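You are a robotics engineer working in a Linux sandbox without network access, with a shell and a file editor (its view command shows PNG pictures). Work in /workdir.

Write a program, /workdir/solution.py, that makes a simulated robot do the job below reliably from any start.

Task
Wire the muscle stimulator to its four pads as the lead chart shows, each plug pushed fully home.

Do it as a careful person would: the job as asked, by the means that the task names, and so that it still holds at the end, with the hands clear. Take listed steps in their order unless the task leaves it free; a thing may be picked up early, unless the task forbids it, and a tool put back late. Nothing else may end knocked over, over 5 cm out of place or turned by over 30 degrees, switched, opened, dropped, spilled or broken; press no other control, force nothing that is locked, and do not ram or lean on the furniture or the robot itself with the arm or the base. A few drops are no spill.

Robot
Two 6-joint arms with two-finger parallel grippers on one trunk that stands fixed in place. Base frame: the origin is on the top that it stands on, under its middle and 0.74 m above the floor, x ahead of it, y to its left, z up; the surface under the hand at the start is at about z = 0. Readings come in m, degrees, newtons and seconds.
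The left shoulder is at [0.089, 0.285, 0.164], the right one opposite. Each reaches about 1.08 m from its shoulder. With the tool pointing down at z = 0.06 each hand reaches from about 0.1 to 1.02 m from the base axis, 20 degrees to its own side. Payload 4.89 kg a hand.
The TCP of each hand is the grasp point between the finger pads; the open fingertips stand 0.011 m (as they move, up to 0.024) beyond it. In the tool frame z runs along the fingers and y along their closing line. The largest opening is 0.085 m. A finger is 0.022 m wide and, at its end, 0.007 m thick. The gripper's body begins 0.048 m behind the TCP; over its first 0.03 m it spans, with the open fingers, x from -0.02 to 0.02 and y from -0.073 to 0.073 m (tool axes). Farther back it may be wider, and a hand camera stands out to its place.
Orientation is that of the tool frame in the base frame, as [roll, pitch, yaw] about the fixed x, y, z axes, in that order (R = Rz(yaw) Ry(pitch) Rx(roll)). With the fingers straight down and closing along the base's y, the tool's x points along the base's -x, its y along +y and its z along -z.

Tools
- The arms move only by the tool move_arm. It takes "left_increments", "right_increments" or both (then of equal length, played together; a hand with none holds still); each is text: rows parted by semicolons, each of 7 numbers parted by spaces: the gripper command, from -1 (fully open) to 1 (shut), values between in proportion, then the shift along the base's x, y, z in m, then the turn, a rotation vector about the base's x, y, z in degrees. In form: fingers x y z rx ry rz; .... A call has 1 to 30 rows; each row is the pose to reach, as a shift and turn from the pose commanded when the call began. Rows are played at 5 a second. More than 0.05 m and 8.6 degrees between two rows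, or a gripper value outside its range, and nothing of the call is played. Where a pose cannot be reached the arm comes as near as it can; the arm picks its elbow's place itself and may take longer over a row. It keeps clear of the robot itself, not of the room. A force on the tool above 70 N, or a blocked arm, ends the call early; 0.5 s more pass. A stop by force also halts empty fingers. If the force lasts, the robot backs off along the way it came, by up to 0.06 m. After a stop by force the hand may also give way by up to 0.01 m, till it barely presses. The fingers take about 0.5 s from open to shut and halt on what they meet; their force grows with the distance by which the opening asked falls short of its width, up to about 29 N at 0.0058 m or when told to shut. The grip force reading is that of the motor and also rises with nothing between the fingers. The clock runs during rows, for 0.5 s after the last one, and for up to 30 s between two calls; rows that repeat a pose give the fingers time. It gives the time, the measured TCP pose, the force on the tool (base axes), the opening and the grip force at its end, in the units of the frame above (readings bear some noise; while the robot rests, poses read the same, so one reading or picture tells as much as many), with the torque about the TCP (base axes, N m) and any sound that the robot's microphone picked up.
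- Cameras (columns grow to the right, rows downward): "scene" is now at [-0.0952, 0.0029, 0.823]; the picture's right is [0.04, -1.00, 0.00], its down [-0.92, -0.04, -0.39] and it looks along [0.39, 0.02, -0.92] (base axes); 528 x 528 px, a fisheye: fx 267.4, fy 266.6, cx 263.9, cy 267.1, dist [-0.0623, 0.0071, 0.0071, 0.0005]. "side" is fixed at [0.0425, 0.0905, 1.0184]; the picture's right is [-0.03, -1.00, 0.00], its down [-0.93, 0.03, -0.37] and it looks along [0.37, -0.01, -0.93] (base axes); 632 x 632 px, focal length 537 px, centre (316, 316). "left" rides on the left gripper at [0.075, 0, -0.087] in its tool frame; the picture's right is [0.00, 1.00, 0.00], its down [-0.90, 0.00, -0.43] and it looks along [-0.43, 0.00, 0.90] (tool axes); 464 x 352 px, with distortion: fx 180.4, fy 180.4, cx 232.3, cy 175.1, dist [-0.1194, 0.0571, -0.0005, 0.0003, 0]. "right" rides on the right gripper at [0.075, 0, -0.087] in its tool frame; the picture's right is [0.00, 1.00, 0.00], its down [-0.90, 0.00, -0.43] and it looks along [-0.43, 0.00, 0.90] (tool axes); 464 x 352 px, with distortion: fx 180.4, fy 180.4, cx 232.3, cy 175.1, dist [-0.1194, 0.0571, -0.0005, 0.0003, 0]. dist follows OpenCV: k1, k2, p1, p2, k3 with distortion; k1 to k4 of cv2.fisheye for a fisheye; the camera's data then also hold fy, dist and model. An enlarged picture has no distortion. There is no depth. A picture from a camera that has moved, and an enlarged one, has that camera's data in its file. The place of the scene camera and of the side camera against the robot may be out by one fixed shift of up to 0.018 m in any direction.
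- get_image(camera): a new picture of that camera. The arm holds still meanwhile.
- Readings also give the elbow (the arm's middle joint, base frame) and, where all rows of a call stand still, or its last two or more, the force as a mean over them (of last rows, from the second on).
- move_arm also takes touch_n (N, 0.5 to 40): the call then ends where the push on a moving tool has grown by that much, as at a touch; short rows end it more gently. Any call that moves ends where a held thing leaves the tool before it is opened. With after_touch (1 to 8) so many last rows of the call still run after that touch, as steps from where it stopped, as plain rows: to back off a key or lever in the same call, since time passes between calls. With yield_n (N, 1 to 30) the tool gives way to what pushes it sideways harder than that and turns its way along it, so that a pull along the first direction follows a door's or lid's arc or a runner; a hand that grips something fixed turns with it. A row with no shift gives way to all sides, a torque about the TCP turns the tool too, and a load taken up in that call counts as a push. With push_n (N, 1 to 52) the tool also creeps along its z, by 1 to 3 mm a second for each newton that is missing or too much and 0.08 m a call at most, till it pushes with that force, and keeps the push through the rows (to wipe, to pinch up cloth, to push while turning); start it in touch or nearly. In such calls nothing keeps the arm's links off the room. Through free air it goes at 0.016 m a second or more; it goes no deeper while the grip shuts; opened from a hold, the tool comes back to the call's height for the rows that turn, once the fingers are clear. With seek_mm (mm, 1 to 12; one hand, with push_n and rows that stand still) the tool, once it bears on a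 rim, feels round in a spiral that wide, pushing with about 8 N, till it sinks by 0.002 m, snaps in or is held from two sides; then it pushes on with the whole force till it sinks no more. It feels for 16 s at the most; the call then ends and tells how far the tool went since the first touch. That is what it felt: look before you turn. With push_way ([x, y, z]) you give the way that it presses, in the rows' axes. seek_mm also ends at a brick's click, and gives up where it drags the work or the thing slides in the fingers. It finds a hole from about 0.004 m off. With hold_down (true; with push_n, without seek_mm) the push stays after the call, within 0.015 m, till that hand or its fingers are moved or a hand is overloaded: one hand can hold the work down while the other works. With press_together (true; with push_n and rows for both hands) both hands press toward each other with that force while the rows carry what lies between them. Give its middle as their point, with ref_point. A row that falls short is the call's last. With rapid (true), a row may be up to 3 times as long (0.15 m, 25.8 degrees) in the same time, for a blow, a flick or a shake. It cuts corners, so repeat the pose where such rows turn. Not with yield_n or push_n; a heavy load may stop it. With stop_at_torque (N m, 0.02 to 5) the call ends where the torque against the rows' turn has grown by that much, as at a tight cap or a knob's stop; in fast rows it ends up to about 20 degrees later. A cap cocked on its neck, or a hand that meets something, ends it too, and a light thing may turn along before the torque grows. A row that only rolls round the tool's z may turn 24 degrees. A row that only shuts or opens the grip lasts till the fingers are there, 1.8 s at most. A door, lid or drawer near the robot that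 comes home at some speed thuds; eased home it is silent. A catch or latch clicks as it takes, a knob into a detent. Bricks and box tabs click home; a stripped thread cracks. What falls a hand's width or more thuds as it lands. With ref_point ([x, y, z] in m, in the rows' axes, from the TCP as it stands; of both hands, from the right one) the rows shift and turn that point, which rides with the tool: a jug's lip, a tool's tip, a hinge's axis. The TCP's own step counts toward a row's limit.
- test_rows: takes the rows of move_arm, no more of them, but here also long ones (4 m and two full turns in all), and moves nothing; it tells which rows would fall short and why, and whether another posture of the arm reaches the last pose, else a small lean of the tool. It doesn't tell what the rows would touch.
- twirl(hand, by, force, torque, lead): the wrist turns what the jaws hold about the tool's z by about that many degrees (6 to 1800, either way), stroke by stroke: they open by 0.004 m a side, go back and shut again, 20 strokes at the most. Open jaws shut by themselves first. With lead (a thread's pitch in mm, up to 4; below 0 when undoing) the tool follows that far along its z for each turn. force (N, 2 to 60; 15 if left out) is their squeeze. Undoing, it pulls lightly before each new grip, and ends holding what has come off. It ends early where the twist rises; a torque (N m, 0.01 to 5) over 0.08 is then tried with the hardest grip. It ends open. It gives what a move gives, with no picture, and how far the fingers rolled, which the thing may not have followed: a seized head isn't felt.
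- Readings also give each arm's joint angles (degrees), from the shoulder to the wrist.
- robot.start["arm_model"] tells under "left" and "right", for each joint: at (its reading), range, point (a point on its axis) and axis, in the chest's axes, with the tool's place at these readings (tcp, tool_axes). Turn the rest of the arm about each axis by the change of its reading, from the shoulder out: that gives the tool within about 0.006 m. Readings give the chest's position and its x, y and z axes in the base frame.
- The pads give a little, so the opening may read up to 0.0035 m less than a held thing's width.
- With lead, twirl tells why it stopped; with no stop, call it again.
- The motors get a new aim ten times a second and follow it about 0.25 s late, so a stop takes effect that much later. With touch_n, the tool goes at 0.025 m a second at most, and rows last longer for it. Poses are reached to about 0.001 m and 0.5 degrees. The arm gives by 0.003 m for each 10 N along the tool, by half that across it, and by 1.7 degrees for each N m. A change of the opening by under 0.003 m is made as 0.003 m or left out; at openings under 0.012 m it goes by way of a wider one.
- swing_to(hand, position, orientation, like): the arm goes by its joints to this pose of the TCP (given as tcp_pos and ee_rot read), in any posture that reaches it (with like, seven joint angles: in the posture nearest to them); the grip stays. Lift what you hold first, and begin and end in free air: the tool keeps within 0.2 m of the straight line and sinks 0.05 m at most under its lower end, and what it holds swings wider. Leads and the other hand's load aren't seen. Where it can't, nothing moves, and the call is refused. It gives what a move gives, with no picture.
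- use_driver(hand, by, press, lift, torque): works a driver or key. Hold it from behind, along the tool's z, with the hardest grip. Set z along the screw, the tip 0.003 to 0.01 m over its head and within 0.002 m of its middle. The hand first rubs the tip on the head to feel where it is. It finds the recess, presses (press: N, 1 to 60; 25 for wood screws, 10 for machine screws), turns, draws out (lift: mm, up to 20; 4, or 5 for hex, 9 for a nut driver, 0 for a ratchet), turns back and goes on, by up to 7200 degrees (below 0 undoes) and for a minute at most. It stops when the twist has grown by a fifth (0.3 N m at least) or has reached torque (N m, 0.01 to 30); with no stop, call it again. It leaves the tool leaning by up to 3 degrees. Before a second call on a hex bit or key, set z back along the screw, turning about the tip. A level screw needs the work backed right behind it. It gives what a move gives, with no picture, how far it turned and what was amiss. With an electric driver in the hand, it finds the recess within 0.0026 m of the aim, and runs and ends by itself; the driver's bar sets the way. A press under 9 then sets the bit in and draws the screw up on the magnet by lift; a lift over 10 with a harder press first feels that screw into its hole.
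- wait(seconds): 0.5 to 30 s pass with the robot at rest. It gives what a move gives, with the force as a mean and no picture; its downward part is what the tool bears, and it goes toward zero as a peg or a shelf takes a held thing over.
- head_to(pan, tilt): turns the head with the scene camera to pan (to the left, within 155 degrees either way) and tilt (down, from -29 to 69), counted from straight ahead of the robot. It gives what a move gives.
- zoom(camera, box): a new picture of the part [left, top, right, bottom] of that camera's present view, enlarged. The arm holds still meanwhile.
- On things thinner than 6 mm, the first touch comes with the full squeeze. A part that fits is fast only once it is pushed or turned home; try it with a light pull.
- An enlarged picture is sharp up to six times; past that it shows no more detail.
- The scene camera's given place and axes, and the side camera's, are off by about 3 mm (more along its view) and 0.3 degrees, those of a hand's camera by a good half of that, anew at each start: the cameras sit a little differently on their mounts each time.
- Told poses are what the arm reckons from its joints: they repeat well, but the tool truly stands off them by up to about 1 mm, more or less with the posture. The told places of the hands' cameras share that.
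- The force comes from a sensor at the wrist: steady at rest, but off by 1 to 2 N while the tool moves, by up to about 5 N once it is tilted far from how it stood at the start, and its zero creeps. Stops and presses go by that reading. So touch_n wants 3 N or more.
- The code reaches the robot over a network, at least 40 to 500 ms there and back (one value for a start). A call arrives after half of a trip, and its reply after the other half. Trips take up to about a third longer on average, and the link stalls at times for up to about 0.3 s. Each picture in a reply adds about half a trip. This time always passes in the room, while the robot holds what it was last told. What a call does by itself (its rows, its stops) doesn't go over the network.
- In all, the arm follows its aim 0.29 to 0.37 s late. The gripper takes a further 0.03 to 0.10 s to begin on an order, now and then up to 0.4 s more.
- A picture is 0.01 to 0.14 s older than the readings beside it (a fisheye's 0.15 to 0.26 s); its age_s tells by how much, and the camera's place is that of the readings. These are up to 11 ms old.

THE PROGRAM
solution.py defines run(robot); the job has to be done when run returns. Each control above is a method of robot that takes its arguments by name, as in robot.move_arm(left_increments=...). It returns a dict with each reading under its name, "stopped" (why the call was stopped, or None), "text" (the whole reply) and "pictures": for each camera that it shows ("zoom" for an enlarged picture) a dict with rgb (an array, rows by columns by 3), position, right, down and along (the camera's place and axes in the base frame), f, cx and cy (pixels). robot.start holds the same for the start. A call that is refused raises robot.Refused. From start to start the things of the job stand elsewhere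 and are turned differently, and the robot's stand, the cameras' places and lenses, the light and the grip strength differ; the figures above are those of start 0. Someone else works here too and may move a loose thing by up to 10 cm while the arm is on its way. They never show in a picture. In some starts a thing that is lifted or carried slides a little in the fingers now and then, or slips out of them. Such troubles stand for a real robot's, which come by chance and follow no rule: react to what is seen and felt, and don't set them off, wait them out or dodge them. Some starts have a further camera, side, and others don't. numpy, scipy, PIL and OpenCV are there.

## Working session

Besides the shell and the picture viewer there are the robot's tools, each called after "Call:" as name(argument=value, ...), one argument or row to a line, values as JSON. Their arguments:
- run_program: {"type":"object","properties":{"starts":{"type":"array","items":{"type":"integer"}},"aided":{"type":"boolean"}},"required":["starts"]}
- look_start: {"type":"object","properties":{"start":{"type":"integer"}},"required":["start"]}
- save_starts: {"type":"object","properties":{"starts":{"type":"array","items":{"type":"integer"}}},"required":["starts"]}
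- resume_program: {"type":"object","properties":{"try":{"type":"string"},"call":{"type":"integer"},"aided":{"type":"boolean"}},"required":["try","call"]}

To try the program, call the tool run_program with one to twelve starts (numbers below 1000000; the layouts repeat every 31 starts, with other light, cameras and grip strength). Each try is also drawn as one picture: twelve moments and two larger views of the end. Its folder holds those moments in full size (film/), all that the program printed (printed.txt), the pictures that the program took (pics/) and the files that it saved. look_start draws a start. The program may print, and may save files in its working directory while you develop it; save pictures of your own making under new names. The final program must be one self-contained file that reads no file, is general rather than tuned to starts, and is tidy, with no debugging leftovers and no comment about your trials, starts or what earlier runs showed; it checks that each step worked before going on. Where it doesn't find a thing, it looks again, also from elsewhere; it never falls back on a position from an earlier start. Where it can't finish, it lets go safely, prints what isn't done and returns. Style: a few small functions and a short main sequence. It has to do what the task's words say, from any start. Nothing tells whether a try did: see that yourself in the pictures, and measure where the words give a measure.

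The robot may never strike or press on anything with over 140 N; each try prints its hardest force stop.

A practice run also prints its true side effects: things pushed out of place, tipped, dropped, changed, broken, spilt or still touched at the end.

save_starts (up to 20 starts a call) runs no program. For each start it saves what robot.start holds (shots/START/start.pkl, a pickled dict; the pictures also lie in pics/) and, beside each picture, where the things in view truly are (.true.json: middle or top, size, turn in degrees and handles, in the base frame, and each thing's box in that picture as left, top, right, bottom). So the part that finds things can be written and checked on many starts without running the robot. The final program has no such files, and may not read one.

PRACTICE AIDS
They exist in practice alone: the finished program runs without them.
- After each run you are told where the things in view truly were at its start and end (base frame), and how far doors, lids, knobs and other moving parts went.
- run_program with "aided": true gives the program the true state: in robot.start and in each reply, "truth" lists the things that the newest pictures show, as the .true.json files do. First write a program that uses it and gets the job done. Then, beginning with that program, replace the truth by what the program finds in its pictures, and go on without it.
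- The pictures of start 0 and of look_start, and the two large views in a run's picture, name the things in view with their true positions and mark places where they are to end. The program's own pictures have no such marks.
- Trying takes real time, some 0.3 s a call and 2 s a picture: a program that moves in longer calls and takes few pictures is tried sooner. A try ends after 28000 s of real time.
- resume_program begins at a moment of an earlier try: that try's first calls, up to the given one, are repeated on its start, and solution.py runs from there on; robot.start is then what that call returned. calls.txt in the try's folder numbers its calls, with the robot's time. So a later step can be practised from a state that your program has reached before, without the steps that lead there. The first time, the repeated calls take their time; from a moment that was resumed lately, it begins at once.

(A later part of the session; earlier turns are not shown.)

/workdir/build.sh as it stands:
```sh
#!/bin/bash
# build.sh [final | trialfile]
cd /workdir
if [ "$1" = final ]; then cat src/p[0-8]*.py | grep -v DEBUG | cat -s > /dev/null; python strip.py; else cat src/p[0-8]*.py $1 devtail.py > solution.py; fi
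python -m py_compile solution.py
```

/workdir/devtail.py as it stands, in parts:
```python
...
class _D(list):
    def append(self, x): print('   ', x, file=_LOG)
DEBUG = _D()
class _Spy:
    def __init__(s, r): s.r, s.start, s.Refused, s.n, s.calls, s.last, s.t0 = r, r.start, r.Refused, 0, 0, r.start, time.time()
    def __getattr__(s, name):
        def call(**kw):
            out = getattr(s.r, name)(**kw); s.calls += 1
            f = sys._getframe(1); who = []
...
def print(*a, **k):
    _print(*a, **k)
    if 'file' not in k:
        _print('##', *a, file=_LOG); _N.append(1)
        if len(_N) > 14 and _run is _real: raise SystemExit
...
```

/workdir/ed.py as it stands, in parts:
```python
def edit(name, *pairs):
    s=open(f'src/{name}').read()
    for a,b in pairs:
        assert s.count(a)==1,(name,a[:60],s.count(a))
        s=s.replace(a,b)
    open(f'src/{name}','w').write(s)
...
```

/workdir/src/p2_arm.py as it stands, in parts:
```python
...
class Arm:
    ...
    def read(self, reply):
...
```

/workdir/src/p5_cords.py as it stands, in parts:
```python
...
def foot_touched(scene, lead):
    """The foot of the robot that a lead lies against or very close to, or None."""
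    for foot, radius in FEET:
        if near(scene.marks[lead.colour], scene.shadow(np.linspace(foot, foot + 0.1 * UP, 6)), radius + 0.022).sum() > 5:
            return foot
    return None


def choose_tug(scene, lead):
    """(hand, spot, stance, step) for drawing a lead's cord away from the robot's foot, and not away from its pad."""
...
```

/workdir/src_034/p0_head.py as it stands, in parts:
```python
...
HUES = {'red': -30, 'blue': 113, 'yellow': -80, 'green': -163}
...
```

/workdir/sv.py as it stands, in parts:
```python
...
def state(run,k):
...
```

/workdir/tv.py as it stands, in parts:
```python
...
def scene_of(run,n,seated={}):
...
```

```bash
cd /workdir; cat src/p5_cords.py src/p6_main.py
```

```text
# ---------------------------------------------------------------- moving things out of the way

PINCH = 0.02
FEET = [(SHOULDER * mirror * [1, 1, 0], 0.075) for mirror in MIRROR.values()] + [(0.02 * X, 0.045)]


def pinch_pose(spot, flip, lean, height=0.0):
    return grasp_pose(spot + [0, 0, 0, flip], lean, 0, height)


def is_plug(scene, lead, spot):
    return any(spot is plug for plug in scene.plugs[lead.colour])


def tip_pose(case, hand, stance, height):
    """TCP pose with one tip of the shut fingers this high over the stimulator's end on this hand's side."""
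    side, (twist, lean, roll) = -MIRROR[hand][1], stance
    inward = heading(case[3] - side * 90)
    R = turn(inward, roll) @ turn(np.cross(inward, UP), lean) @ tool_axes(heading(case[3] + twist), -UP, 0)
    tip = R @ [-PAD_HALF * np.sign(R[2, 0].round(2)), -0.007 * np.sign(R[2, 1]), FINGERTIP]
    return placed(case, [0, side * (CASE[3] - 0.01), CASE_TOP + height]) - tip, R


def tip_options(scene, hand):
    """Costs and stances for tipping the stimulator with this hand, and the balls that then cover its arm."""
    found = []
    for stance in product((0, 180), (20, 35, 50), (0, -25, 25)):
        pose = tip_pose(scene.poses['output'], hand, stance, 0.02)
        if can_bear(scene, hand, pose) and clearance(scene, hand, shifted(pose, 0.08 * UP), alone=True) > 0.002:
            found.append(((stance[1] + abs(stance[2])) / 5000, stance, arm_balls(hand, inverse(hand, pose))))
    return found


def lifting(hand, grasp, height=0.35):
    """Poses that draw the fingers back from a pinch, then raise them upright and clear of the arm's own base."""
    clear, top, base = backed(grasp, 0.09), at_height(grasp[0][:2], height), SHOULDER * MIRROR[hand]
    top[0] = max(top[0], base[0] + np.sqrt(max(0.27 ** 2 - (top[1] - base[1]) ** 2, 0)))
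    upright = tool_axes(np.cross(UP, grasp[1][:, 1]), -UP, 0)
    return straight(grasp, clear, 0.03) + straight(clear, (top, upright), 0.03)


def pinches(scene, lead, places, onward, tipper=None):
    """Unlike ways (hand, spot, stance, note) of taking a lead at one of the (cost, spot, note) places, the best first.

    The hand also needs room at the poses that onward gives for it. If a hand has to tip the stimulator meanwhile,
    the other one takes the lead and leaves it room.
    """
    hands, tips = ([OTHER[tipper]], tip_options(scene, tipper)) if tipper else (MIRROR, [])
    stances = list(product((0, 180), (0, -20, 20), (0, -20, 20, -35, 35)))
    options = [(cost + (abs(lean) + abs(twist)) / 4000 + 0.004 * (spot[1] * MIRROR[hand][1] > 0.15)
                + 0.02 * setbacks_at(lead, spot), (hand, spot, (flip + twist, lean), note))
               for (cost, spot, note), hand, (flip, twist, lean) in product(places, hands, stances)]

    def gap(option):
        hand, spot, stance, note = option
        grasp, widths = pinch_pose(spot, *stance), (GAPE, 0.011) if is_plug(scene, lead, spot) else (PINCH, 0.006)
        least = grasp_room(scene, hand, lead.colour, spot, grasp, *widths)
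        if least <= -0.002:
            return least
        poses = onward(hand, grasp, note)
        return min(least, room(scene, hand, *poses), 0.008 + arm_gaps(tips, hand, [grasp, *poses]).max() if tipper else 1)

    def alike(a, b):
        return a[0] == b[0] and near(a[1], [b[1]], 0.04) and heading(a[1][3] + a[2][0]) @ heading(b[1][3] + b[2][0]) > 0
    while choice := best_of(options, gap, least=-0.002):
        yield choice
        options = [pair for pair in options if not alike(pair[1], choice)]


def pinch(arm, scene, lead, spot, stance):
    """Take a lead between the fingertips."""
    arm.opening = GAPE if is_plug(scene, lead, spot) else PINCH
    travel(arm, scene, backed(pinch_pose(spot, *stance), 0.09))
    if is_plug(scene, lead, spot):
        spot = sight(arm, lead.colour, spot, PLUG_RADIUS, find_plugs)
    else:
        spot = sight(arm, lead.colour, spot, 0.0015, lambda *view: find_cord(*view, 0.003))
    come_down(arm, scene, pinch_pose(spot, *stance, -0.001), 0.0105)
    middle, others = spot[:3] + 0.003 * UP, [colour for colour in HUES if colour != lead.colour]
    if cord_beside(arm.look(middle, 4.5), middle, heading(spot[3] + stance[0]), others, (0, arm.opening / 2)):
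        raise Trouble('another cord lies between the fingers')
    arm.take(scene.anchor(lead))
    if not 0.0012 < arm.width < 0.0135:
        raise Trouble('it is not in the fingers')
    arm.play([shifted(arm.told, 0.005 * UP)])


def pinned_by(scene, lead):
    """The end ('pad', 'output') whose thing may stand on the cord of a lead that lies as it was found; or None."""
    if lead.moved or lead.seated:
        return None
    hidden = scene.cover('output')
    onward = [(spot[:3] + t * heading(spot[3]))[:2] for spot in scene.cords[lead.colour] if near(spot, hidden, 0.025)
              for t in np.linspace(-0.12, 0.12, 25)]
    marks, case = scene.marks[lead.colour], hidden if lead.snags else footprint(scene.poses['output'], CASE)
    if near(np.vstack([marks, *onward]), case, 0.008).any():
        return 'output'
    return 'pad' if near(marks, footprint(scene.poses['pad'], BOARD), 0.008).any() else None


def must_go(scene, lead):
    """Whether a loose lead lies under something, or where the hands need room before the outputs."""
    before = footprint(scene.poses['output'], (-0.18, -0.05, -0.11, 0.11))
    return bool(pinned_by(scene, lead)) or not lead.seated and near(scene.marks[lead.colour], before, 0.005).sum() > 50


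def along_cord(start, spots, longest, limit):
    """The length of the shortest chain of links, each about in line with the cord, from a start to each spot."""
    poses = np.array([start, *spots])
    links = poses[:, None, :2] - poses[:, :2]
    lengths = np.linalg.norm(links, axis=-1)
    askew = abs(links[..., 0] * np.cos(np.radians(poses[:, 3])) + links[..., 1] * np.sin(np.radians(poses[:, 3]))) < 0.75 * lengths
    askew[0] &= np.isfinite(start[3])
    return dijkstra(lengths * ~(askew | askew.T) * (lengths < longest), indices=0, limit=limit)[1:]


def loose_end_places(scene, lead):
    """(cost, spot, hang) for lifting a half-wired lead; hang is the most cord that can lie beyond the spot."""
    spots, plugs, anchor = scene.cords[lead.colour], scene.plugs[lead.colour], scene.anchor(lead)
    runs = 0.85 * along_cord(np.r_[scene.shadow(anchor), 0, np.nan], spots, 0.1, CORD)
    hangs = CORD - np.where(np.isfinite(runs), runs, distance_to(np.reshape(spots, (-1, 4)), [anchor]))
    for plug in plugs:
        hangs = np.minimum(hangs, 0.02 + along_cord(np.r_[placed(plug, -0.02 * X), plug[3]], spots, 0.032, 0.14))
    return [(0, plug, 0) for plug in plugs] + [(0.01 + hang / 6, spot, hang) for spot, hang in zip(spots, hangs) if hang < 0.3]


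def lift_places(scene, lead, pinned):
    """(cost, spot, hang) for lifting a loose lead: mid-cord, but close to a plug if it has to be drawn from under something."""
    marks, plugs = scene.marks[lead.colour], scene.plugs[lead.colour]
    ends, places = [placed(plug, 0.005 * X)[:2] for plug in plugs] or [marks[marks[:, 0].argmin()]], []
    for spot in scene.cords[lead.colour] + plugs:
        hang = min(distance_to(spot, ends), CORD / 2)
        if not pinned:
            places.append(((CORD / 2 - hang) / 5, spot, hang))
        elif hang < 0.13:
            places.append(((abs(hang - 0.04) + abs(spot[1] - scene.poses[pinned][1])) / 5, spot, hang))
    return places


def free_places(scene, lead, length, farthest):
    """(cost, place) pairs: free places for the plugs of a lead whose cord is laid out along the place's heading."""
    hard = np.vstack([scene.clutter] + [ring(foot, radius, 24)[0][:, :2] for foot, radius in FEET]
                     + [footprint(scene.poses[end], box)[:, :2] for end, (box, _) in SHAPES.items()])
    soft = np.vstack([marks for colour, marks in scene.marks.items() if colour != lead.colour])
    xy = grid((0.14, -0.34), (0.56, 0.9), 0.025).reshape(-1, 2)
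    yaws = np.arange(-180, 180, 15) if lead.seated else np.arange(-120, 121, 15)
    hole, costs = scene.hole(lead, next(iter(lead.seated), 'pad'))[0][:2], []
    far = np.linalg.norm(xy - hole, axis=1)
    detour = np.where((far < farthest) & (scene.by_the_board(xy) | bool(lead.seated)), 0, 0.15 if must_go(scene, lead) else np.inf)
    for yaw in yaws:
        if lead.seated:  # The cord should run on toward its seated end, and not double back over the plug.
            course = (1 - unit(hole - xy) @ heading(yaw)[:2]) / 30 + np.maximum(0.27 - far, 0) / 6
        else:
            course = np.maximum(far - 0.25, 0) / 10 + abs(yaw) / 30000
        line = xy[:, None] + np.linspace(-0.035, length + 0.02, 10)[:, None] * heading(yaw)[:2]
        gaps = [distance_to(line, points, 0.1) for points in (hard, soft)]
        plugs, cord = np.minimum(*gaps)[:, :3].min(1), gaps[0].min(1)
        surveyed = inside(line[..., 0], line[..., 1], (0.07, 0.64, -0.46, min(scene.wall, 1) - 0.05)).all(1)
        costs.append(np.where((plugs > 0.025) & (cord > 0.015) & surveyed, detour, np.inf)
                     + np.maximum(0.075 - plugs, 0) + np.maximum(0.06 - cord, 0) / 2
                     + np.maximum(0.04 - gaps[1], 0).mean(1) / 3 + course)
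    return sorted([(row[k], np.r_[spot, 0, yaws[k]]) for spot, row in zip(xy, np.transpose(costs))
                   for k in row.argsort()[:7:2] if row[k] < np.inf], key=lambda pair: pair[0])


def takeable(scene, place, grips):
    """The share of the plugs that one of these grips could take, of those that come to lie about at this place."""
    plugs = [place + [*aside * heading(place[3] + 90), 180 + twist]
             for aside, twist in ((-0.03, -33), (0.03, -16), (0, 0), (-0.03, 16), (0.03, 33))]
    return np.mean([any(winding(plug, hand, lean, final) < MOST_WINDING - 10
                        and all(clearance(scene, hand, backed(plug_grasp(plug, lean), back)) > 0.003 for back in (0, 0.09))
                        for _, hand, lean, final in grips) for plug in plugs])


def landings(scene, lead, grips, start, places):
    """(cost, place) pairs: of the free places, some good ones near the start where the lead's plugs could be taken."""
    found = []
    for cost, place in places:
        if len(found) > 40 and cost > sorted(pair[0] for pair in found)[20]:
            break
        shares = np.array([takeable(scene, place, choices) for choices in grips.values()])
        tried = sum(near(place, [other], 0.06) and heading(place[3]) @ heading(other[3]) > 0.85 for other in lead.landings)
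        if shares[0]:
            found.append((cost + 0.06 * (1 - shares).sum() + 0.03 * tried + distance_to(place, [start]) / 60, place))
    return found


def laying(drop):
    """The hand's way, from the place where a hanging plug is set down, that lays out the cord above it."""
    if drop < 0.35:
        return np.array([[0, 0, drop + 0.04], [drop + 0.02, 0, 0.034 if drop else 0.028]])
    return np.array([[0, 0.03, drop + 0.04], [0.22, 0.03, drop - 0.18], [0.22, -0.03, drop - 0.23], [CORD - drop, -0.03, 0.036]])


def leashed(poses, anchor, reach):
    """The poses, each drawn toward the anchor, if there is one, till it is within this reach."""
    if anchor is None:
        return poses
    return [(anchor + (p - anchor) * min(reach / np.linalg.norm(p - anchor), 1), R) for p, R in poses]


def plan_carry(scene, lead, grips, hand, spot, stance, hang):
    """A place where a pinched lead's plugs can be taken, how high to lift it, and poses that lay it out there; or None."""
    grasp, anchor, reach = pinch_pose(spot, *stance), scene.anchor(lead), CORD - hang - 0.04
    drop = min(hang, 0.14) if lead.seated else CORD - hang
    tops = leashed([lifting(hand, grasp, z)[-1] for z in (min(drop + 0.21, 0.62), min(drop + 0.15, 0.54), 0.35)], anchor, reach)
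    top, steps = next((pose for pose in tops if clearance(scene, hand, pose) > 0), tops[-1]), laying(drop)
    plug = min(scene.plugs[lead.colour], key=lambda plug: distance_to(spot, [plug]), default=None)
    if plug is None or hang > 0.15:
        sides = {90: 0, -90: 0}
    else:
        ahead = heading(plug[3]) if plug is spot else plug[:3] - spot[:3]
        facing = 180 * int(ahead @ heading(spot[3] + stance[0]) > 0)
        sides = {facing: 0} if hang < 0.02 else {facing: 0, facing - 45: 0.003, facing + 45: 0.003, 90: 0.01, -90: 0.01}

    def corners(place, side):
        R = tool_axes(heading(place[3] + side), -UP, 0)
        return leashed([(p, R) for p in placed(place, [[*steps[0, :2], min(top[0][2], 0.54)], *steps])], anchor, reach)

    def poses(option):
        return [pose for a, b in zip([top, *corners(*option)], corners(*option)) for pose in straight(a, b, 0.025)]
    farthest = np.sqrt(max(reach ** 2 - drop ** 2, 0.22 ** 2)) if lead.seated else 1
    places = (pair for pair in free_places(scene, lead, steps[:, 0].max(), min(farthest, 0.42))
              if any(room(scene, hand, *corners(pair[1], side)) > 0.002 for side in sides))
    choice = best_of([(cost + sides[side] + abs((place[3] + side - spot[3] - stance[0] + 180) % 360 - 180) / 30000, (place, side))
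                      for cost, place in landings(scene, lead, grips, spot, places) for side in sides],
                     lambda option: room(scene, hand, *poses(option)[::-2]))
    DEBUG.append(('landing', hand, spot, stance, hang, choice))
    return choice and (choice[0], top[0][2], poses(choice))


def plan_move(scene, lead, grips):
    """(hand, spot, stance, hang, place, height, poses) for carrying a lead to where its loose plugs can be taken."""
    marks, pinned, anchor = scene.marks[lead.colour], pinned_by(scene, lead), scene.anchor(lead)
    if not len(marks):
        raise Trouble('it is not in view')
    places = loose_end_places(scene, lead) if lead.seated else lift_places(scene, lead, pinned)
    tipper = 'right' if marks[:, 1].mean() > scene.poses['output'][1] else 'left'

    def onward(hand, grasp, hang):
        return leashed(lifting(hand, grasp, 0.25 if lead.seated else 0.35)[::-3], anchor, CORD - hang)
    for choice in islice(pinches(scene, lead, places, onward, tipper if pinned == 'output' else None), 5):
        if carrying := plan_carry(scene, lead, grips, *choice):
            return *choice, *carrying
    raise Trouble('there is no room to move it')


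def tip_up(arm, scene, stroke):
    """Bear on the stimulator's end on this arm's side and draw it outward, so that its other end comes up."""
    options, lifter = tip_options(scene, arm.hand), scene.arms[OTHER[arm.hand]]
    gaps = arm_gaps(options, lifter.hand, [lifter.pose, *lifting(lifter.hand, lifter.pose)[::-3]])
    choice = best_of([(cost, (stance, gap)) for (cost, stance, _), gap in zip(options, gaps)], lambda option: option[1],
                     least=-0.012)
    if choice is None:
        raise Trouble('there is no room to tip the stimulator off it')
    arm.opening = 0
    travel(arm, scene, tip_pose(scene.poses['output'], arm.hand, choice[0], 0.1), least=-0.012)
    with suppress(Trouble):  # The other hand may hide it.
        locate(scene, 'output', arm.look(placed(scene.poses['output'], 0.04 * UP), 1.25))
    arm.bracing, drag = True, -stroke * MIRROR[arm.hand][1] * heading(scene.poses['output'][3] + 90)
    arm.go(tip_pose(scene.poses['output'], arm.hand, choice[0], 0.02), 0.02)
    bear_down(arm, 52)
    arm.play(straight(arm.told, shifted(arm.told, drag), 0.002))
    return drag


def move_lead(scene, lead, hand, spot, stance, hang, place, height, path):
    """Lift a lead, feeling whether it snags, and carry it to where its plugs can be taken."""
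    arm, helper, tries = scene.arms[hand], scene.arms[OTHER[hand]], min(lead.snags, 2)
    pinned = pinned_by(scene, lead) == 'output'
    pinch(arm, scene, lead, spot, stance)
    drag = tip_up(helper, scene, 0.02 + 0.003 * tries) if pinned else None
    feel = {'touch_n': 5 + tries} if pinned or tries or lead.seated or is_plug(scene, lead, spot) else {}
    free = arm.play(leashed(lifting(hand, arm.told, height), arm.anchor, CORD - hang), 6, **feel)
    if not free:
        lead.snags += 1
        arm.play(straight(arm.told, shifted(arm.taken_at, 0.015 * UP), 0.02), touch_n=6)
        let_go(arm, GAPE)
    if pinned:
        helper.play(straight(helper.told, shifted(helper.told, -0.75 * drag), 0.002))
        ease_off(helper)
        park(helper, scene)
    if not free:
        raise Trouble('it does not come up freely')
    arm.follow(straight(arm.told, path[0], 0.025) + path[1:], **feel if lead.seated and hang else {})
    lead.moved = True
    lead.landings.append(place)
    let_go(arm, GAPE)


def foot_touched(scene, lead):
    """The foot of the robot that a lead lies against or very close to, or None."""
    for foot, radius in FEET:
        if near(scene.marks[lead.colour], scene.shadow(np.linspace(foot, foot + 0.1 * UP, 6)), radius + 0.022).sum() > 5:
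            return foot
    return None


def choose_tug(scene, lead):
    """(hand, spot, stance, step) for drawing a lead's cord away from the robot's foot, and not away from its pad."""
    foot, marks, pad = foot_touched(scene, lead), scene.marks[lead.colour], scene.hole(lead, 'pad')[0]
    closest, places = marks[distance_to(marks, [foot]).argmin()], []
    for spot, veer, length in product(scene.cords[lead.colour], (0, -30, 30, -60, 60), (0.13, 0.1, 0.07)):
        step = length * turn(UP, veer) @ unit(spot[:3] - foot) + 0.015 * UP
        before, after = distance_to(np.array([spot[:3], spot[:3] + step]), [pad])
        if near(spot, [closest], 0.17) and before > max(after - 0.03, 0.1):
            places.append((distance_to(spot, [closest]) / 5 + abs(veer) / 10000 + (0.13 - length) / 5, spot, step))
    for choice in pinches(scene, lead, places, lambda _, grasp, step: [shifted(grasp, share * step) for share in (0.5, 1)]):
        return choice
    raise Trouble('there is no room to take it')


def tug_cord(scene, lead, hand, spot, stance, step):
    """Draw a wired cord aside till it is taut, gently enough to leave its plugs in."""
    arm = scene.arms[hand]
    lead.tugs += 1
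    pinch(arm, scene, lead, spot, stance)
    arm.play(straight(arm.told, shifted(arm.told, step), 0.005), 30, touch_n=4)
    let_go(arm, PINCH)


def plan_slide(scene):
    """(hand, pose, stroke) for sliding the stimulator back a little, if no hand fits between it and the robot."""
    case = scene.poses['output']
    way, blockers = heading(case[3]), np.vstack([at_height(scene.clutter, 0), footprint(scene.poses['pad'], BOARD)])
    u, v, _ = ((blockers - case[:3]) @ turn(UP, case[3])).T
    stroke = min(0.245 - distance_to(placed(case, SOCKETS), [foot for foot, _ in FEET]).min(),
                 scene.first.poses['output'][0] + 0.033 - case[0],
                 u[inside(u, v, (CASE[1], 1, CASE[2], CASE[3]))].min(initial=1) - CASE[1] - 0.005)
    if stroke < 0.018:
        return None
    options = []
    for hand, lean, aside, before in product(MIRROR, (12, 5), range(-60, 61, 10), (0.03, 0.022)):
        R = tool_axes(way, turn(way, aside) @ -UP, lean)
        pose = placed(case, [CASE[0] - before, 0, 0.028]) - R @ [PAD_HALF, 0, FINGERTIP], R
        options.append((abs(aside) / 20000 - lean / 3000 - before / 2, (hand, pose, stroke)))
    return best_of(options, lambda option: room(scene, option[0], option[1], backed(option[1], 0.06)), least=-0.005)


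def slide_back(scene, _, hand, pose, stroke):
    """Feel for the stimulator's front with shut fingers, and push it back by this stroke."""
    arm, way = scene.arms[hand], heading(scene.poses['output'][3])
    arm.opening = 0
    travel(arm, scene, backed(pose, 0.06), least=-0.01)
    arm.go(pose, 0.02, touch_n=6)
    if arm.play(straight(arm.told, shifted(arm.told, 0.06 * way), 0.003), touch_n=4):
        raise Trouble('the stimulator is not where it was')
    arm.go(shifted(arm.told, (stroke + 0.002) * (way + 0.1 * UP)), 0.003, touch_n=35)


# ---------------------------------------------------------------- the job

MOST_STEPS, MOST_TUGS = 60, 4


def open_work(scene):
    """The leads that are not wired or lie against the robot, the most urgent first.

    The pads nearer the stimulator come first, so that no cord arches over a pad that is still empty.
    """
    def urgency(lead):
        marks = scene.marks[lead.colour]
        return ((len(lead.setbacks) + len(lead.landings)) // 5, not lead.seated, not must_go(scene, lead),
                -PADS[lead.pad, 1], not len(marks) or not scene.by_the_board(marks.mean(0)), lead.output)
    return sorted([lead for lead in scene.leads
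                   if lead.undone() or lead.tugs < MOST_TUGS and foot_touched(scene, lead) is not None], key=urgency)


def plan_step(scene, lead):
    """What to do next for a lead: the place that is concerned, the action and its further arguments."""
    if not lead.undone():
        choice = choose_tug(scene, lead)
        return choice[1], tug_cord, choice
    case, loose = scene.poses['output'], [end for end in THINGS if end not in lead.seated]
    for end in lead.undone():
        if end in lead.seated and setbacks_at(lead, scene.hole(lead, end)[0]) < 4:
            return scene.hole(lead, end)[0], push_again, [end]
    if not loose:
        raise Trouble('its plug does not go home')
    if not setbacks_at(lead, case) and (choice := plan_slide(scene)):
        return case, slide_back, choice
    grips = {end: usable_grips(scene, lead, end) for end in loose}
    if choice := choose_plug(scene, lead, grips):
        return choice[0], plug_in, choice
    choice = plan_move(scene, lead, grips)
    return choice[1], move_lead, choice


def put_back(arm, scene):
    arm.play(straight(arm.told, shifted(arm.told, 0.03 * UP), 0.02))
    travel(arm, scene, shifted(arm.taken_at, 0.04 * UP), step=0.03)
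    arm.play(straight(arm.told, shifted(arm.taken_at, 0.003 * UP), 0.005), touch_n=6)


def withdraw(scene):
    """Put back what a hand still holds, lift the hands clear and park both arms."""
    arms = sorted(scene.arms.values(), key=lambda arm: not arm.bracing)
    for arm in arms:
        if arm.taken_at is not None and arm.width > 0.001:
            with suppress(Trouble):
                put_back(arm, scene)
        if arm.bracing:
            ease_off(arm)
        elif arm.opening == 0 or arm.pose[0][2] < 0.1:
            let_go(arm)
    for arm in arms + arms:
        if abs(arm.q - PARK).max() > 3:
            with suppress(Trouble):
                park(arm, scene)


def calibrate(head, scene):
    """Correct the head camera's place by where a hand camera sees the board."""
    head.calibrated, lead = True, scene.leads[0]
    _, hand, lean, _ = usable_grips(scene, lead, 'pad')[0]
    try:
        carry(scene.arms[hand], scene, lead, 'pad', planned_hold(lean))
    finally:
        withdraw(scene)
    board = scene.poses['pad']
    if locate(scene, 'pad', head.look(footprint(board, 1.25 * np.array(BOARD)))):
        head.correct(at_height(board[:2], 0) - scene.poses['pad'][:3])
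        DEBUG.append(('shift', head.shift))


def take_step(scene):
    """Do one step for the most urgent lead that allows one."""
    for lead in open_work(scene):
        try:
            place, action, arguments = plan_step(scene, lead)
        except Trouble as trouble:
            print(f'{lead.colour} lead: {trouble}')
            continue
        DEBUG.append(('work', lead.colour, lead.undone(), action.__name__, place, arguments[1:] if action is plug_in else arguments[2:] if action in (slide_back, tug_cord) else ''))
        try:
            action(scene, lead, *arguments)
        except Trouble as trouble:
            print(f'{lead.colour} lead: {trouble}')
            lead.setbacks.append(place[:2])
        return withdraw(scene)
    raise Trouble('no lead can be worked on')


def clear_the_view(arms):
    """Raise the arms that are not parked, then swing them to where they park."""
    arms = [arm for arm in arms.values() if abs(arm.q - PARK).max() > 3]
    for arm in arms:
        arm.opening = GAPE
        arm.play(swung(arm.hand, arm.q, np.r_[arm.q[0], PARK[1:]], 0.045))
    for arm in arms:
        arm.play(swung(arm.hand, arm.q, PARK, 0.045))


def report(leads):
    """Print what is left undone."""
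    ends = [f'the {lead.colour} lead into {f"pad {lead.letter}" if end == "pad" else f"output {lead.output + 1}"}'
            for lead in leads for end in lead.undone()]
    print('Not done:', ', '.join(ends) or ('a cord still lies against the robot' if leads else 'none of the wiring'))


def run(robot):
    arms, head, leads = {hand: Arm(robot, hand) for hand in MIRROR}, Head(robot), []
    pans = [0, 15, -15, 30, 0, 8]
    head.aim(pans.pop(0))
    for _ in range(MOST_STEPS):
        try:
            clear_the_view(arms)
            leads = leads or read_wiring(head)
            scene = survey(head, arms, leads)
            if not head.calibrated:
                calibrate(head, scene)
            elif open_work(scene):
                take_step(scene)
            else:
                return
        except Trouble as trouble:
            print(trouble)
            if not pans:
                break
            head.aim(pans.pop(0))
    report(leads)
```

```bash
cd /workdir; cat sv.py; echo ------; cat hw2.py; echo -----; cat st5.py; echo ------; cat tv.py; echo -----; cat tv1.py; echo; cat wk.sh sq.py dp.py seg.sh
```

```text
# sv.py run item... : top views of the surveys before these work items
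from tv1 import *
import re
def state(run,k):
    L=open(f'runs/{run}/log.txt').read().split('\n'); W=[i for i,l in enumerate(L) if "'work'" in l]+[len(L)-1]; i=W[k-1]
    Zs=[(j,int(re.search(r' z(\d+)',L[j]).group(1))) for j in range(i) if 'look<look_over<survey' in L[j]][-3:]
    seated={}; end=None; fl=0
    for l in L[Zs[0][0]:i]:
        if "('flat'" in l:
            y=eval(re.search(r'array\((\[.*\])\)',l).group(1)); end=y
        m=re.search(r"'seat', '(\w+)', ([-\d.]+)",l)
        if m and float(m.group(2))>0.4: seated.setdefault(m.group(1),[]).append(end)
    sc,pics=scene_of(run,Zs[0][1])
    seated={c:['pad' if abs(y[1]-sc.poses['pad'][1])<0.05 else 'output' for y in v] for c,v in seated.items()}
    return scene_of(run,Zs[0][1],seated)
if __name__=='__main__':
    ims=[]; run=sys.argv[1]
    for a in sys.argv[2:]:
        if ':' in a: run,a=a.split(':')
        sc,pics=state(run,int(a)); im=draw(sc,pics)[20:,70:680].copy(); cv2.putText(im,f'{run} {a}',(3,14),0,0.5,(255,255,0),1); ims.append(im)
    show(ims,2 if len(ims)<7 else 3)
------
# test the planner on the collected half-wired states
from tv1 import *
import pickle, copy, traceback
def mk(d):
    d=copy.deepcopy(d); leads=mkleads()
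    for l in leads:
        l.seated={e:None for e in d['seated'][l.colour]}; l.snapped=set(l.seated); l.moved=bool(l.seated)
    sc=Scene(d['eye'],fake_arms(),leads,d['poses'],None,d['wall'],d['clutter'],d['marks'],d['cords'],d['plugs']); sc.first=copy.copy(sc); sc.map_obstacles()
    return sc,next(l for l in leads if l.colour==d['colour'])
def px(p): return (int(round((1.0-p[1])/0.002)),int(round((0.66-p[0])/0.002)))
if __name__=='__main__':
    D=pickle.load(open(sys.argv[1],'rb')); ims=[]
    only=sys.argv[2] if len(sys.argv)>2 else 'move_lead'
    for i,d in enumerate(D):
        if d['act']!=only and only!='all': continue
        sc,lead=mk(d); t0=time.time(); im=d['im'].copy()
        try:
            loose=[e for e in THINGS if e not in lead.seated]
            grips={e:usable_grips(sc,lead,e) for e in loose}; t1=time.time()
            cp=choose_plug(sc,lead,grips); t2=time.time()
            pl=loose_end_places(sc,lead)
            for c,s,h in pl: cv2.circle(im,px(s),2,(255,int(255*h/0.3),0),-1)
            hand,spot,stance,hang,place_,height,path=plan_move(sc,lead,grips); t3=time.time()
            cv2.circle(im,px(spot),8,(255,255,0),2); cv2.polylines(im,[np.int32([px(p[0]) for p in path])],False,(0,255,0),1); cv2.circle(im,px(path[-1][0]),4,(0,255,0),1)
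            arm=sc.arms[hand]; ok='ok'
            try:
                travel(arm,sc,backed(pinch_pose(spot,*stance),0.09)); arm.set(pinch_pose(spot,*stance)); arm.anchor=sc.anchor(lead)
                up=leashed(lifting(hand,arm.told,height),arm.anchor,CORD-hang); P=up+straight(up[-1],path[0],0.025)+path[1:]
                ok+=f' clr {min(clearance(sc,hand,p) for p in P)*1e3:.0f} maxrow {max(rows_apart(a,b,0.05) for a,b in zip(P,P[1:])):.2f} maxd {max(np.linalg.norm(p[0]-arm.anchor) for p in P):.2f}'
            except Trouble as e: ok=str(e)
            print(i,d['run'],d['k'],d['colour'],loose,len(sc.plugs[lead.colour]),'plug?',bool(cp),len(pl),hand,spot.round(2).tolist(),stance,f'hang {hang:.2f} h {height:.2f} t {t1-t0:.1f} {t2-t1:.1f} {t3-t2:.1f}',ok,flush=True)
        except Trouble as e: print(i,d['run'],d['k'],d['colour'],'TROUBLE',e,f'{time.time()-t0:.1f}',flush=True)
        im=im[20:,70:680].copy(); cv2.putText(im,f"{i} {d['colour']}",(3,14),0,0.5,(255,255,0),1); ims.append(im)
    for k in range(0,len(ims),9): show(ims[k:k+9],3,f'v/hw_{sys.argv[1][3:6]}_{k//9}.png')
-----
# first plan for each lead of each layout, and whether the fake arms can run it
from st import *
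for i in map(int,sys.argv[1:]):
    sc=layout(i); print('layout',i,sc.poses['pad'][[0,1,3]].round(2).tolist(),sc.poses['output'][[0,1,3]].round(3).tolist(),flush=True)
    for l in open_work(sc):
        t0=time.time()
        try:
            place,act,a=plan_step(sc,l); s=f'{act.__name__} {np.round(place,2).tolist()} pinned={pinned_by(sc,l)}'
            if act is plug_in: s+=f' {a[1:]}'
            if act is move_lead:
                hand,spot,stance,hang,place_,height,path=a; s+=f' {hand} {stance} hang {hang:.2f} h {height:.2f} -> {path[-1][0].round(2).tolist()}'
                arm=sc.arms[hand]
                try:
                    travel(arm,sc,backed(pinch_pose(spot,*stance),0.09)); arm.set(pinch_pose(spot,*stance))
                    up=lifting(hand,arm.told,height); Q=up+straight(up[-1],path[0],0.025)+path[1:]
                    s+=f' clr {min(clearance(sc,hand,p) for p in Q)*1e3:.0f} maxrow {max(rows_apart(a,b,0.05) for a,b in zip(Q,Q[1:])):.2f}'
                    arm.set(leaving(path[-1])[1]); park(arm,sc)
                except Trouble as e: s+=' EXEC '+str(e)
                sc.arms=fake_arms()
        except Trouble as e: s='TROUBLE '+str(e)
        print('  ',l.colour,s,f'{time.time()-t0:.1f}s',flush=True)
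------
import pickle,time,glob
exec(''.join(open(f).read() for f in sorted(glob.glob('src/p[0-8]*.py'))))
np.set_printoptions(precision=1,suppress=True,linewidth=200)
def P(run,n): return pickle.load(open(f'runs/{run}/{n}.pkl','rb'))
def survey_data(i):
    D=[P(f'012_start{i}',f's{k}') for k in (0,1,2,3)]; T={}
    for d in D:
        for t in d['truth']: T[(t['name'],tuple(t['centre']))]=t
    return [d['pic'] for d in D[1:]],list(T.values())
def show(ims,cols,name='v/m.png'):
    ims=[np.uint8(np.clip(i,0,255)) for i in ims]; ims=[np.dstack([i]*3) if i.ndim==2 else i for i in ims]
    H=max(i.shape[0] for i in ims);W=max(i.shape[1] for i in ims)
    ims=[cv2.copyMakeBorder(i,0,H-i.shape[0]+2,0,W-i.shape[1]+2,0) for i in ims]
    while len(ims)%cols: ims.append(ims[0]*0)
    cv2.imwrite(name,np.vstack([np.hstack(ims[i:i+cols]) for i in range(0,len(ims),cols)])[...,::-1])
def vis(V): return np.exp(V)*150-12
def Z(run,n): return P(run,f'z{n:03d}')
def scene_of(run,n,seated={}):
    from tv1 import FakeHead,mkleads
    leads=mkleads()
    for l in leads: l.seated={e:None for e in seated.get(l.colour,())}; l.snapped=set(l.seated)
    chart=[z for z in (Z(run,k) for k in range(1,6)) if z['who'].startswith('look<look_at_chart')][-1]['pic']
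    import re
    m=re.search(r"'shift', array\(\[(.*?)\]",open(f'runs/{run}/log.txt').read()); sh=np.array(eval('['+m.group(1)+']')) if m else 0
    pics=[dict(p,position=p['position']+sh) for p in (Z(run,n+k)['pic'] for k in range(3))]; chart=dict(chart,position=chart['position']+sh)
    return survey(FakeHead(pics,chart),fake_arms(),leads),pics
def gaps(scene,hand,pose):
    q=inverse(hand,pose)
    if q is None: return None
    (_, links, base), tool = forward(hand, q), hand_balls(pose); balls = np.vstack([tool, links])
    g=[scene.wall - 0.005 - (balls[:, 1] + balls[:, 3]).max(), np.subtract(*np.vstack([tool[~FINGER_BALLS], links])[:, 2:].T).min() + 0.01]
    for tree, top in scene.obstacles: g.append((np.hypot(tree.query(balls[:, :2])[0], np.maximum(balls[:, 2] - top, 0)) - balls[:, 3]).min())
    for ours, theirs, kept in ((balls[:len(tool) + 6], base, 0.036), (tool, links[-9:], 0.03),(tool, links[8:14], 0.03), (balls, scene.arms[OTHER[hand]].balls, 0.028),(balls,POST_BALLS,0)):
        g.append((cdist(ours[:, :3], theirs[:, :3]) - ours[:, 3:] - theirs[:, 3]).min() - kept)
    return np.round(q).astype(int).tolist(),np.round(np.array(g)*1e3).astype(int).tolist()
def tcp(z,h='right'): return np.array(z['read'][h+'_tcp_pos']),Rotation.from_euler('xyz',z['read'][h+'_ee_rot'],degrees=True).as_matrix()

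class FakeArm(Arm):
    def __init__(s,hand): s.hand=hand; s.heard=''; s.taken_at=s.anchor=None; s.bracing=False; s.width=0.012; s.opening=GAPE; s.force=np.zeros(3); s.rows=0; s.set(forward(hand,PARK)[0])
    def set(s,pose): s.pose=s.told=pose; s.q=inverse(s.hand,pose); s.balls=arm_balls(s.hand,s.q)
    def play(s,poses,**o):
        s.rows+=len(poses); s.set(poses[-1]); s.force=np.array([0,0,o.get('push_n',0.)]); return True
def fake_arms(): return {h:FakeArm(h) for h in MIRROR}
check_seats=lambda *a: None
-----
from tv import *
import tv
import sys
def draw(scene,pics,z=0.004):
    step=0.002; xy=grid((0,-0.5),(0.66,1.0),step); im=np.ascontiguousarray(np.uint8(np.clip(vis(top_view(pics,at_height(xy,z)))*1.1,0,255))[::-1,::-1])
    def px(p): return (int(round((1.0-p[1])/step)),int(round((0.66-p[0])/step)))
    for p in scene.clutter: cv2.circle(im,px(p),0,(255,0,255),-1)
    cv2.line(im,px((0,scene.wall)),px((0.66,scene.wall)),(255,0,255),1)
    for c in HUES:
        for p in scene.cords[c]: cv2.line(im,px(p[:3]-0.004*heading(p[3])),px(p[:3]+0.004*heading(p[3])),(0,0,0),1)
        for p in scene.plugs[c]: cv2.circle(im,px(p),5,(255,255,255),1); cv2.line(im,px(p),px(p[:3]+0.035*heading(p[3])),(0,255,255),1)
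    for pose,box in ((scene.poses['pad'],BOARD),(scene.poses['output'],CASE)):
        cv2.polylines(im,[np.int32([px(placed(pose,[u,v,0])) for u,v in ((box[0],box[2]),(box[1],box[2]),(box[1],box[3]),(box[0],box[3]))])],True,(255,128,0),1)
    return im
class FakeHead(Head):
    def __init__(s,pics,chart=None): s.pics=list(pics); s.chart=chart; s.first=None
    def look_over(s,*a): return s.pics.pop(0)
    def behind_chart(s,xy): return np.zeros(xy.shape[:-1],bool) if s.chart is None else Head.behind_chart(s,xy)
def mkleads(): return [Lead('red',0,'C',2),Lead('blue',1,'B',1),Lead('yellow',2,'D',3),Lead('green',3,'A',0)]
def chartpic(pics):
    for p in pics:
        try: find_bars(p); return p
        except Trouble: pass
if __name__=='__main__':
    ims=[]
    for i in map(int,sys.argv[1:]):
        pics,T=survey_data(i); t0=time.time(); sc=survey(FakeHead(pics,chartpic(pics)),fake_arms(),mkleads()); ims.append(draw(sc,pics)); print(i,round(time.time()-t0,1),round(sc.wall,3),[len(sc.cords[c]) for c in HUES],[len(sc.plugs[c]) for c in HUES])
    show(ims,2)

#!/bin/bash
for r in "$@"; do echo == $r; grep -E "^##|'work'" runs/$r/log.txt | sed -E "s/array//g; s/np.float64//g; s/ +/ /g; s/'//g" | awk '/work/{n++; printf "%d", n} {print}' | cut -c1-130; done
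import re,sys,glob,os
for d in sorted(sum((glob.glob(f'runs/{a}*') for a in sys.argv[1:]),[])):
    if not os.path.exists(d+'/log.txt'): continue
    seq={}; cur=None; order=''
    for l in open(d+'/log.txt'):
        m=re.search(r"'work', '(\w+)', \[(.*?)\], '(\w+)', array\(\[(.*?)\]\), (.*)",l)
        if m:
            cur=m[1]; a={'move_lead':'m','slide_back':'s','push_again':'a','tug_cord':'t'}.get(m[3]) or ('P' if m[5].startswith("('pad'") else 'O')+re.search(r"'(left|right)'",m[5])[1][0]
            seq.setdefault(cur,[]).append(a); order+=cur[0] if not order or order[-1]!=cur[0] else ''
        elif l.startswith('##') and cur and l[3:].startswith(cur) and 'no room to move' not in l and 'no room to take' not in l: seq[cur][-1]+='!'
    print(d[5:].ljust(12),order[:10].ljust(10),' | '.join((c[0]+': '+' '.join(v))[:46] for c,v in seq.items()))
# pushed depth against the truth
from tv import *
import re,sys,os
for d in sorted(sum((glob.glob(f'runs/{a}*') for a in sys.argv[1:]),[])):
    if not os.path.exists(d+'/log.txt'): continue
    run=d[5:]; L=open(d+'/log.txt').read().split('\n'); W=[i for i,l in enumerate(L) if "'work'" in l]+[len(L)]
    for a,b in zip(W,W[1:]):
        m=re.search(r"'work', '(\w+)', \[(.*?)\], '(plug_in|push_again)', array\(\[(.*?)\]\), (.*)",L[a])
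        if not m: continue
        S=L[a:b]; P_=[(re.search(r"'pushed', ([-\d.]+)",l)[1],'T' if 'TOUCH' in S[i-1] or 'TOUCH' in S[i-2] else '', re.findall(r'snap|click',S[i-1]+S[i-2])[:1]) for i,l in enumerate(S) if "'pushed'" in l]
        if not P_: continue
        end='pad' if not any('bear_down' in l for l in S) else 'output'
        zs=[int(re.search(r' z(\d+)',l)[1]) for l in S if 'look<check_seats' in l]
        seats=[l.strip() for l in S if f"'seat', '{m[1]}'" in l][:2]
        out=''
        if zs:
            T=Z(run,zs[0])['truth'] or []
            if end=='pad':
                t=[t for t in T if t['name']==m[1]+' plug' and t['centre'][2]>0.038 and t['tilt']<10]
                if t: out=f"{(t[0]['centre'][2]+sum(t[0]['foot_top_z']))/3*1e3-40:.1f}"
        print(run,m[1][0],end[0],m[5][1:40].replace("'",'').split(', ',1)[-1],' '.join(p[0]+p[1]+''.join(p[2]) for p in P_),'| truth',out,'| head',[s.split(', ')[3] for s in seats])
#!/bin/bash
# seg.sh run k [k2] : log of the k-th work item
a=$(grep -n "'work'" runs/$1/log.txt | sed -n "$2p" | cut -d: -f1); k2=${3:-$2}; b=$(grep -n "'work'" runs/$1/log.txt | sed -n "$((k2+1))p" | cut -d: -f1)
sed -n "$a,$((${b:-99999}-1))p" runs/$1/log.txt | grep -v -E "look_over|^    \('(pad|output)', np|'gap'.*\(0.0\)" | sed -E "s/<take_step//; s/<run//g; s/array//g; s/np.float64//g; s/the commanded pose.*//; s/\['hardest[^]]*\]//; s/ +/ /g" | cut -c1-${W:-200}
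```

```bash
cd /workdir; python - <<'E'
s=open('devtail.py').read()
s=s.replace("""    def append(self, x): print('   ', x, file=_LOG)
""","""    def append(self, x):
        print('   ', x, file=_LOG)
        if type(x) is tuple and type(x[0]) is str and x[0] == 'work':
            _W.append((x[1], x[3]))
            if len(_W) > 30 or len(_W) > 5 and len(set(_W[-6:])) == 1: raise SystemExit
_W = []
""")
open('devtail.py','w').write(s)
from ed import *
edit('p6_main.py',("        DEBUG.append(('work', lead.colour","        DEBUG.append(('state', {l.colour: list(l.seated) for l in scene.leads}))\n        DEBUG.append(('work', lead.colour"))
s=open('sv.py').read()
s=s.replace("    seated={}; end=None; fl=0\n","""    if "'state'" in L[i-1] or i==len(L)-1 and any("'state'" in l for l in L):
        return scene_of(run,Zs[0][1],eval(L[i-1].strip())[1] if "'state'" in L[i-1] else {c:['pad','output'] for c in HUES})
    seated={}; end=None; fl=0
""")
open('sv.py','w').write(s)
E
cat > q.py <<'E'
from sv import *
sc,pics=state('034_start20',5)
for l in sc.leads: print(l.colour,list(l.seated),foot_touched(sc,l))
l=sc.leads[0]
t0=time.time(); print(choose_tug(sc,l),time.time()-t0)
E
python q.py; time python hw2.py hw_030_start3.pkl
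```

```text
red ['pad', 'output'] [0.1 0.4 0. ]
blue [] None
yellow [] None
green [] None
('right', array([  0.2,   0.4,   0. , 150. ]), (180, -20), array([ 0.1, -0.1,  0. ])) 6.341170787811279
7 030_start5 9 yellow ['pad'] 1 plug? False 12 left [0.17, 0.63, 0.0, 140.0] (0, -20) hang 0.00 h 0.21 t 0.4 0.0 6.0 ok clr 31 maxrow 0.62 maxd 0.39
11 030_start6 4 green ['output'] 1 plug? False 8 left [0.38, 0.19, 0.0, 290.0] (200, -20) hang 0.00 h 0.21 t 1.8 0.0 1.5 ok clr 10 maxrow 0.71 maxd 0.33
16 033_start14 9 red ['output'] 1 plug? False 8 right [0.27, 0.09, 0.01, 0.0] (0, 0) hang 0.05 h 0.26 t 1.3 0.0 1.3 ok clr 31 maxrow 0.60 maxd 0.37
17 033_start14 14 red ['output'] 1 plug? False 8 left [0.22, 0.07, 0.0, 200.0] (0, -20) hang 0.00 h 0.21 t 1.3 0.0 2.1 ok clr 15 maxrow 0.95 maxd 0.32
19 033_start14 16 red ['output'] 1 plug? False 8 right [0.22, 0.07, 0.0, 210.0] (0, 20) hang 0.00 h 0.21 t 1.3 0.0 2.2 ok clr 22 maxrow 0.92 maxd 0.32
20 033_start14 19 red ['output'] 1 plug? False 8 right [0.22, 0.07, 0.0, 210.0] (0, 20) hang 0.00 h 0.21 t 1.3 0.0 2.2 ok clr 22 maxrow 0.92 maxd 0.32
23 033_start20 10 red ['output'] 1 plug? False 14 right [0.36, -0.06, 0.0, 300.0] (0, 0) hang 0.00 h 0.21 t 0.7 0.0 1.8 ok clr 32 maxrow 0.86 maxd 0.37
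26 033_start4 4 green ['pad'] 1 plug? False 4 right [0.24, 0.3, 0.01, 20.0] (0, 0) hang 0.00 h 0.21 t 0.2 0.0 2.3 ok clr 14 maxrow 0.95 maxd 0.25
28 033_start4 7 green ['pad'] 1 plug? False 5 right [0.24, 0.3, 0.01, 20.0] (0, 0) hang 0.00 h 0.21 t 0.2 0.0 1.6 ok clr 14 maxrow 0.95 maxd 0.31
29 033_start4 9 green ['pad'] 1 plug? False 4 right [0.24, 0.3, 0.01, 20.0] (0, 0) hang 0.00 h 0.21 t 0.3 0.0 1.9 ok clr 14 maxrow 0.97 maxd 0.36
32 033_start4 14 green ['pad'] 1 plug? False 4 right [0.24, 0.3, 0.01, 20.0] (0, 0) hang 0.00 h 0.21 t 0.4 0.0 2.4 ok clr 14 maxrow 0.98 maxd 0.33
real	0m36.083s
user	0m36.127s
sys	0m0.148s
```

```bash
cd /workdir; ./build.sh; rm -rf src_035; cp -r src src_035
```

```text
(no output)
```

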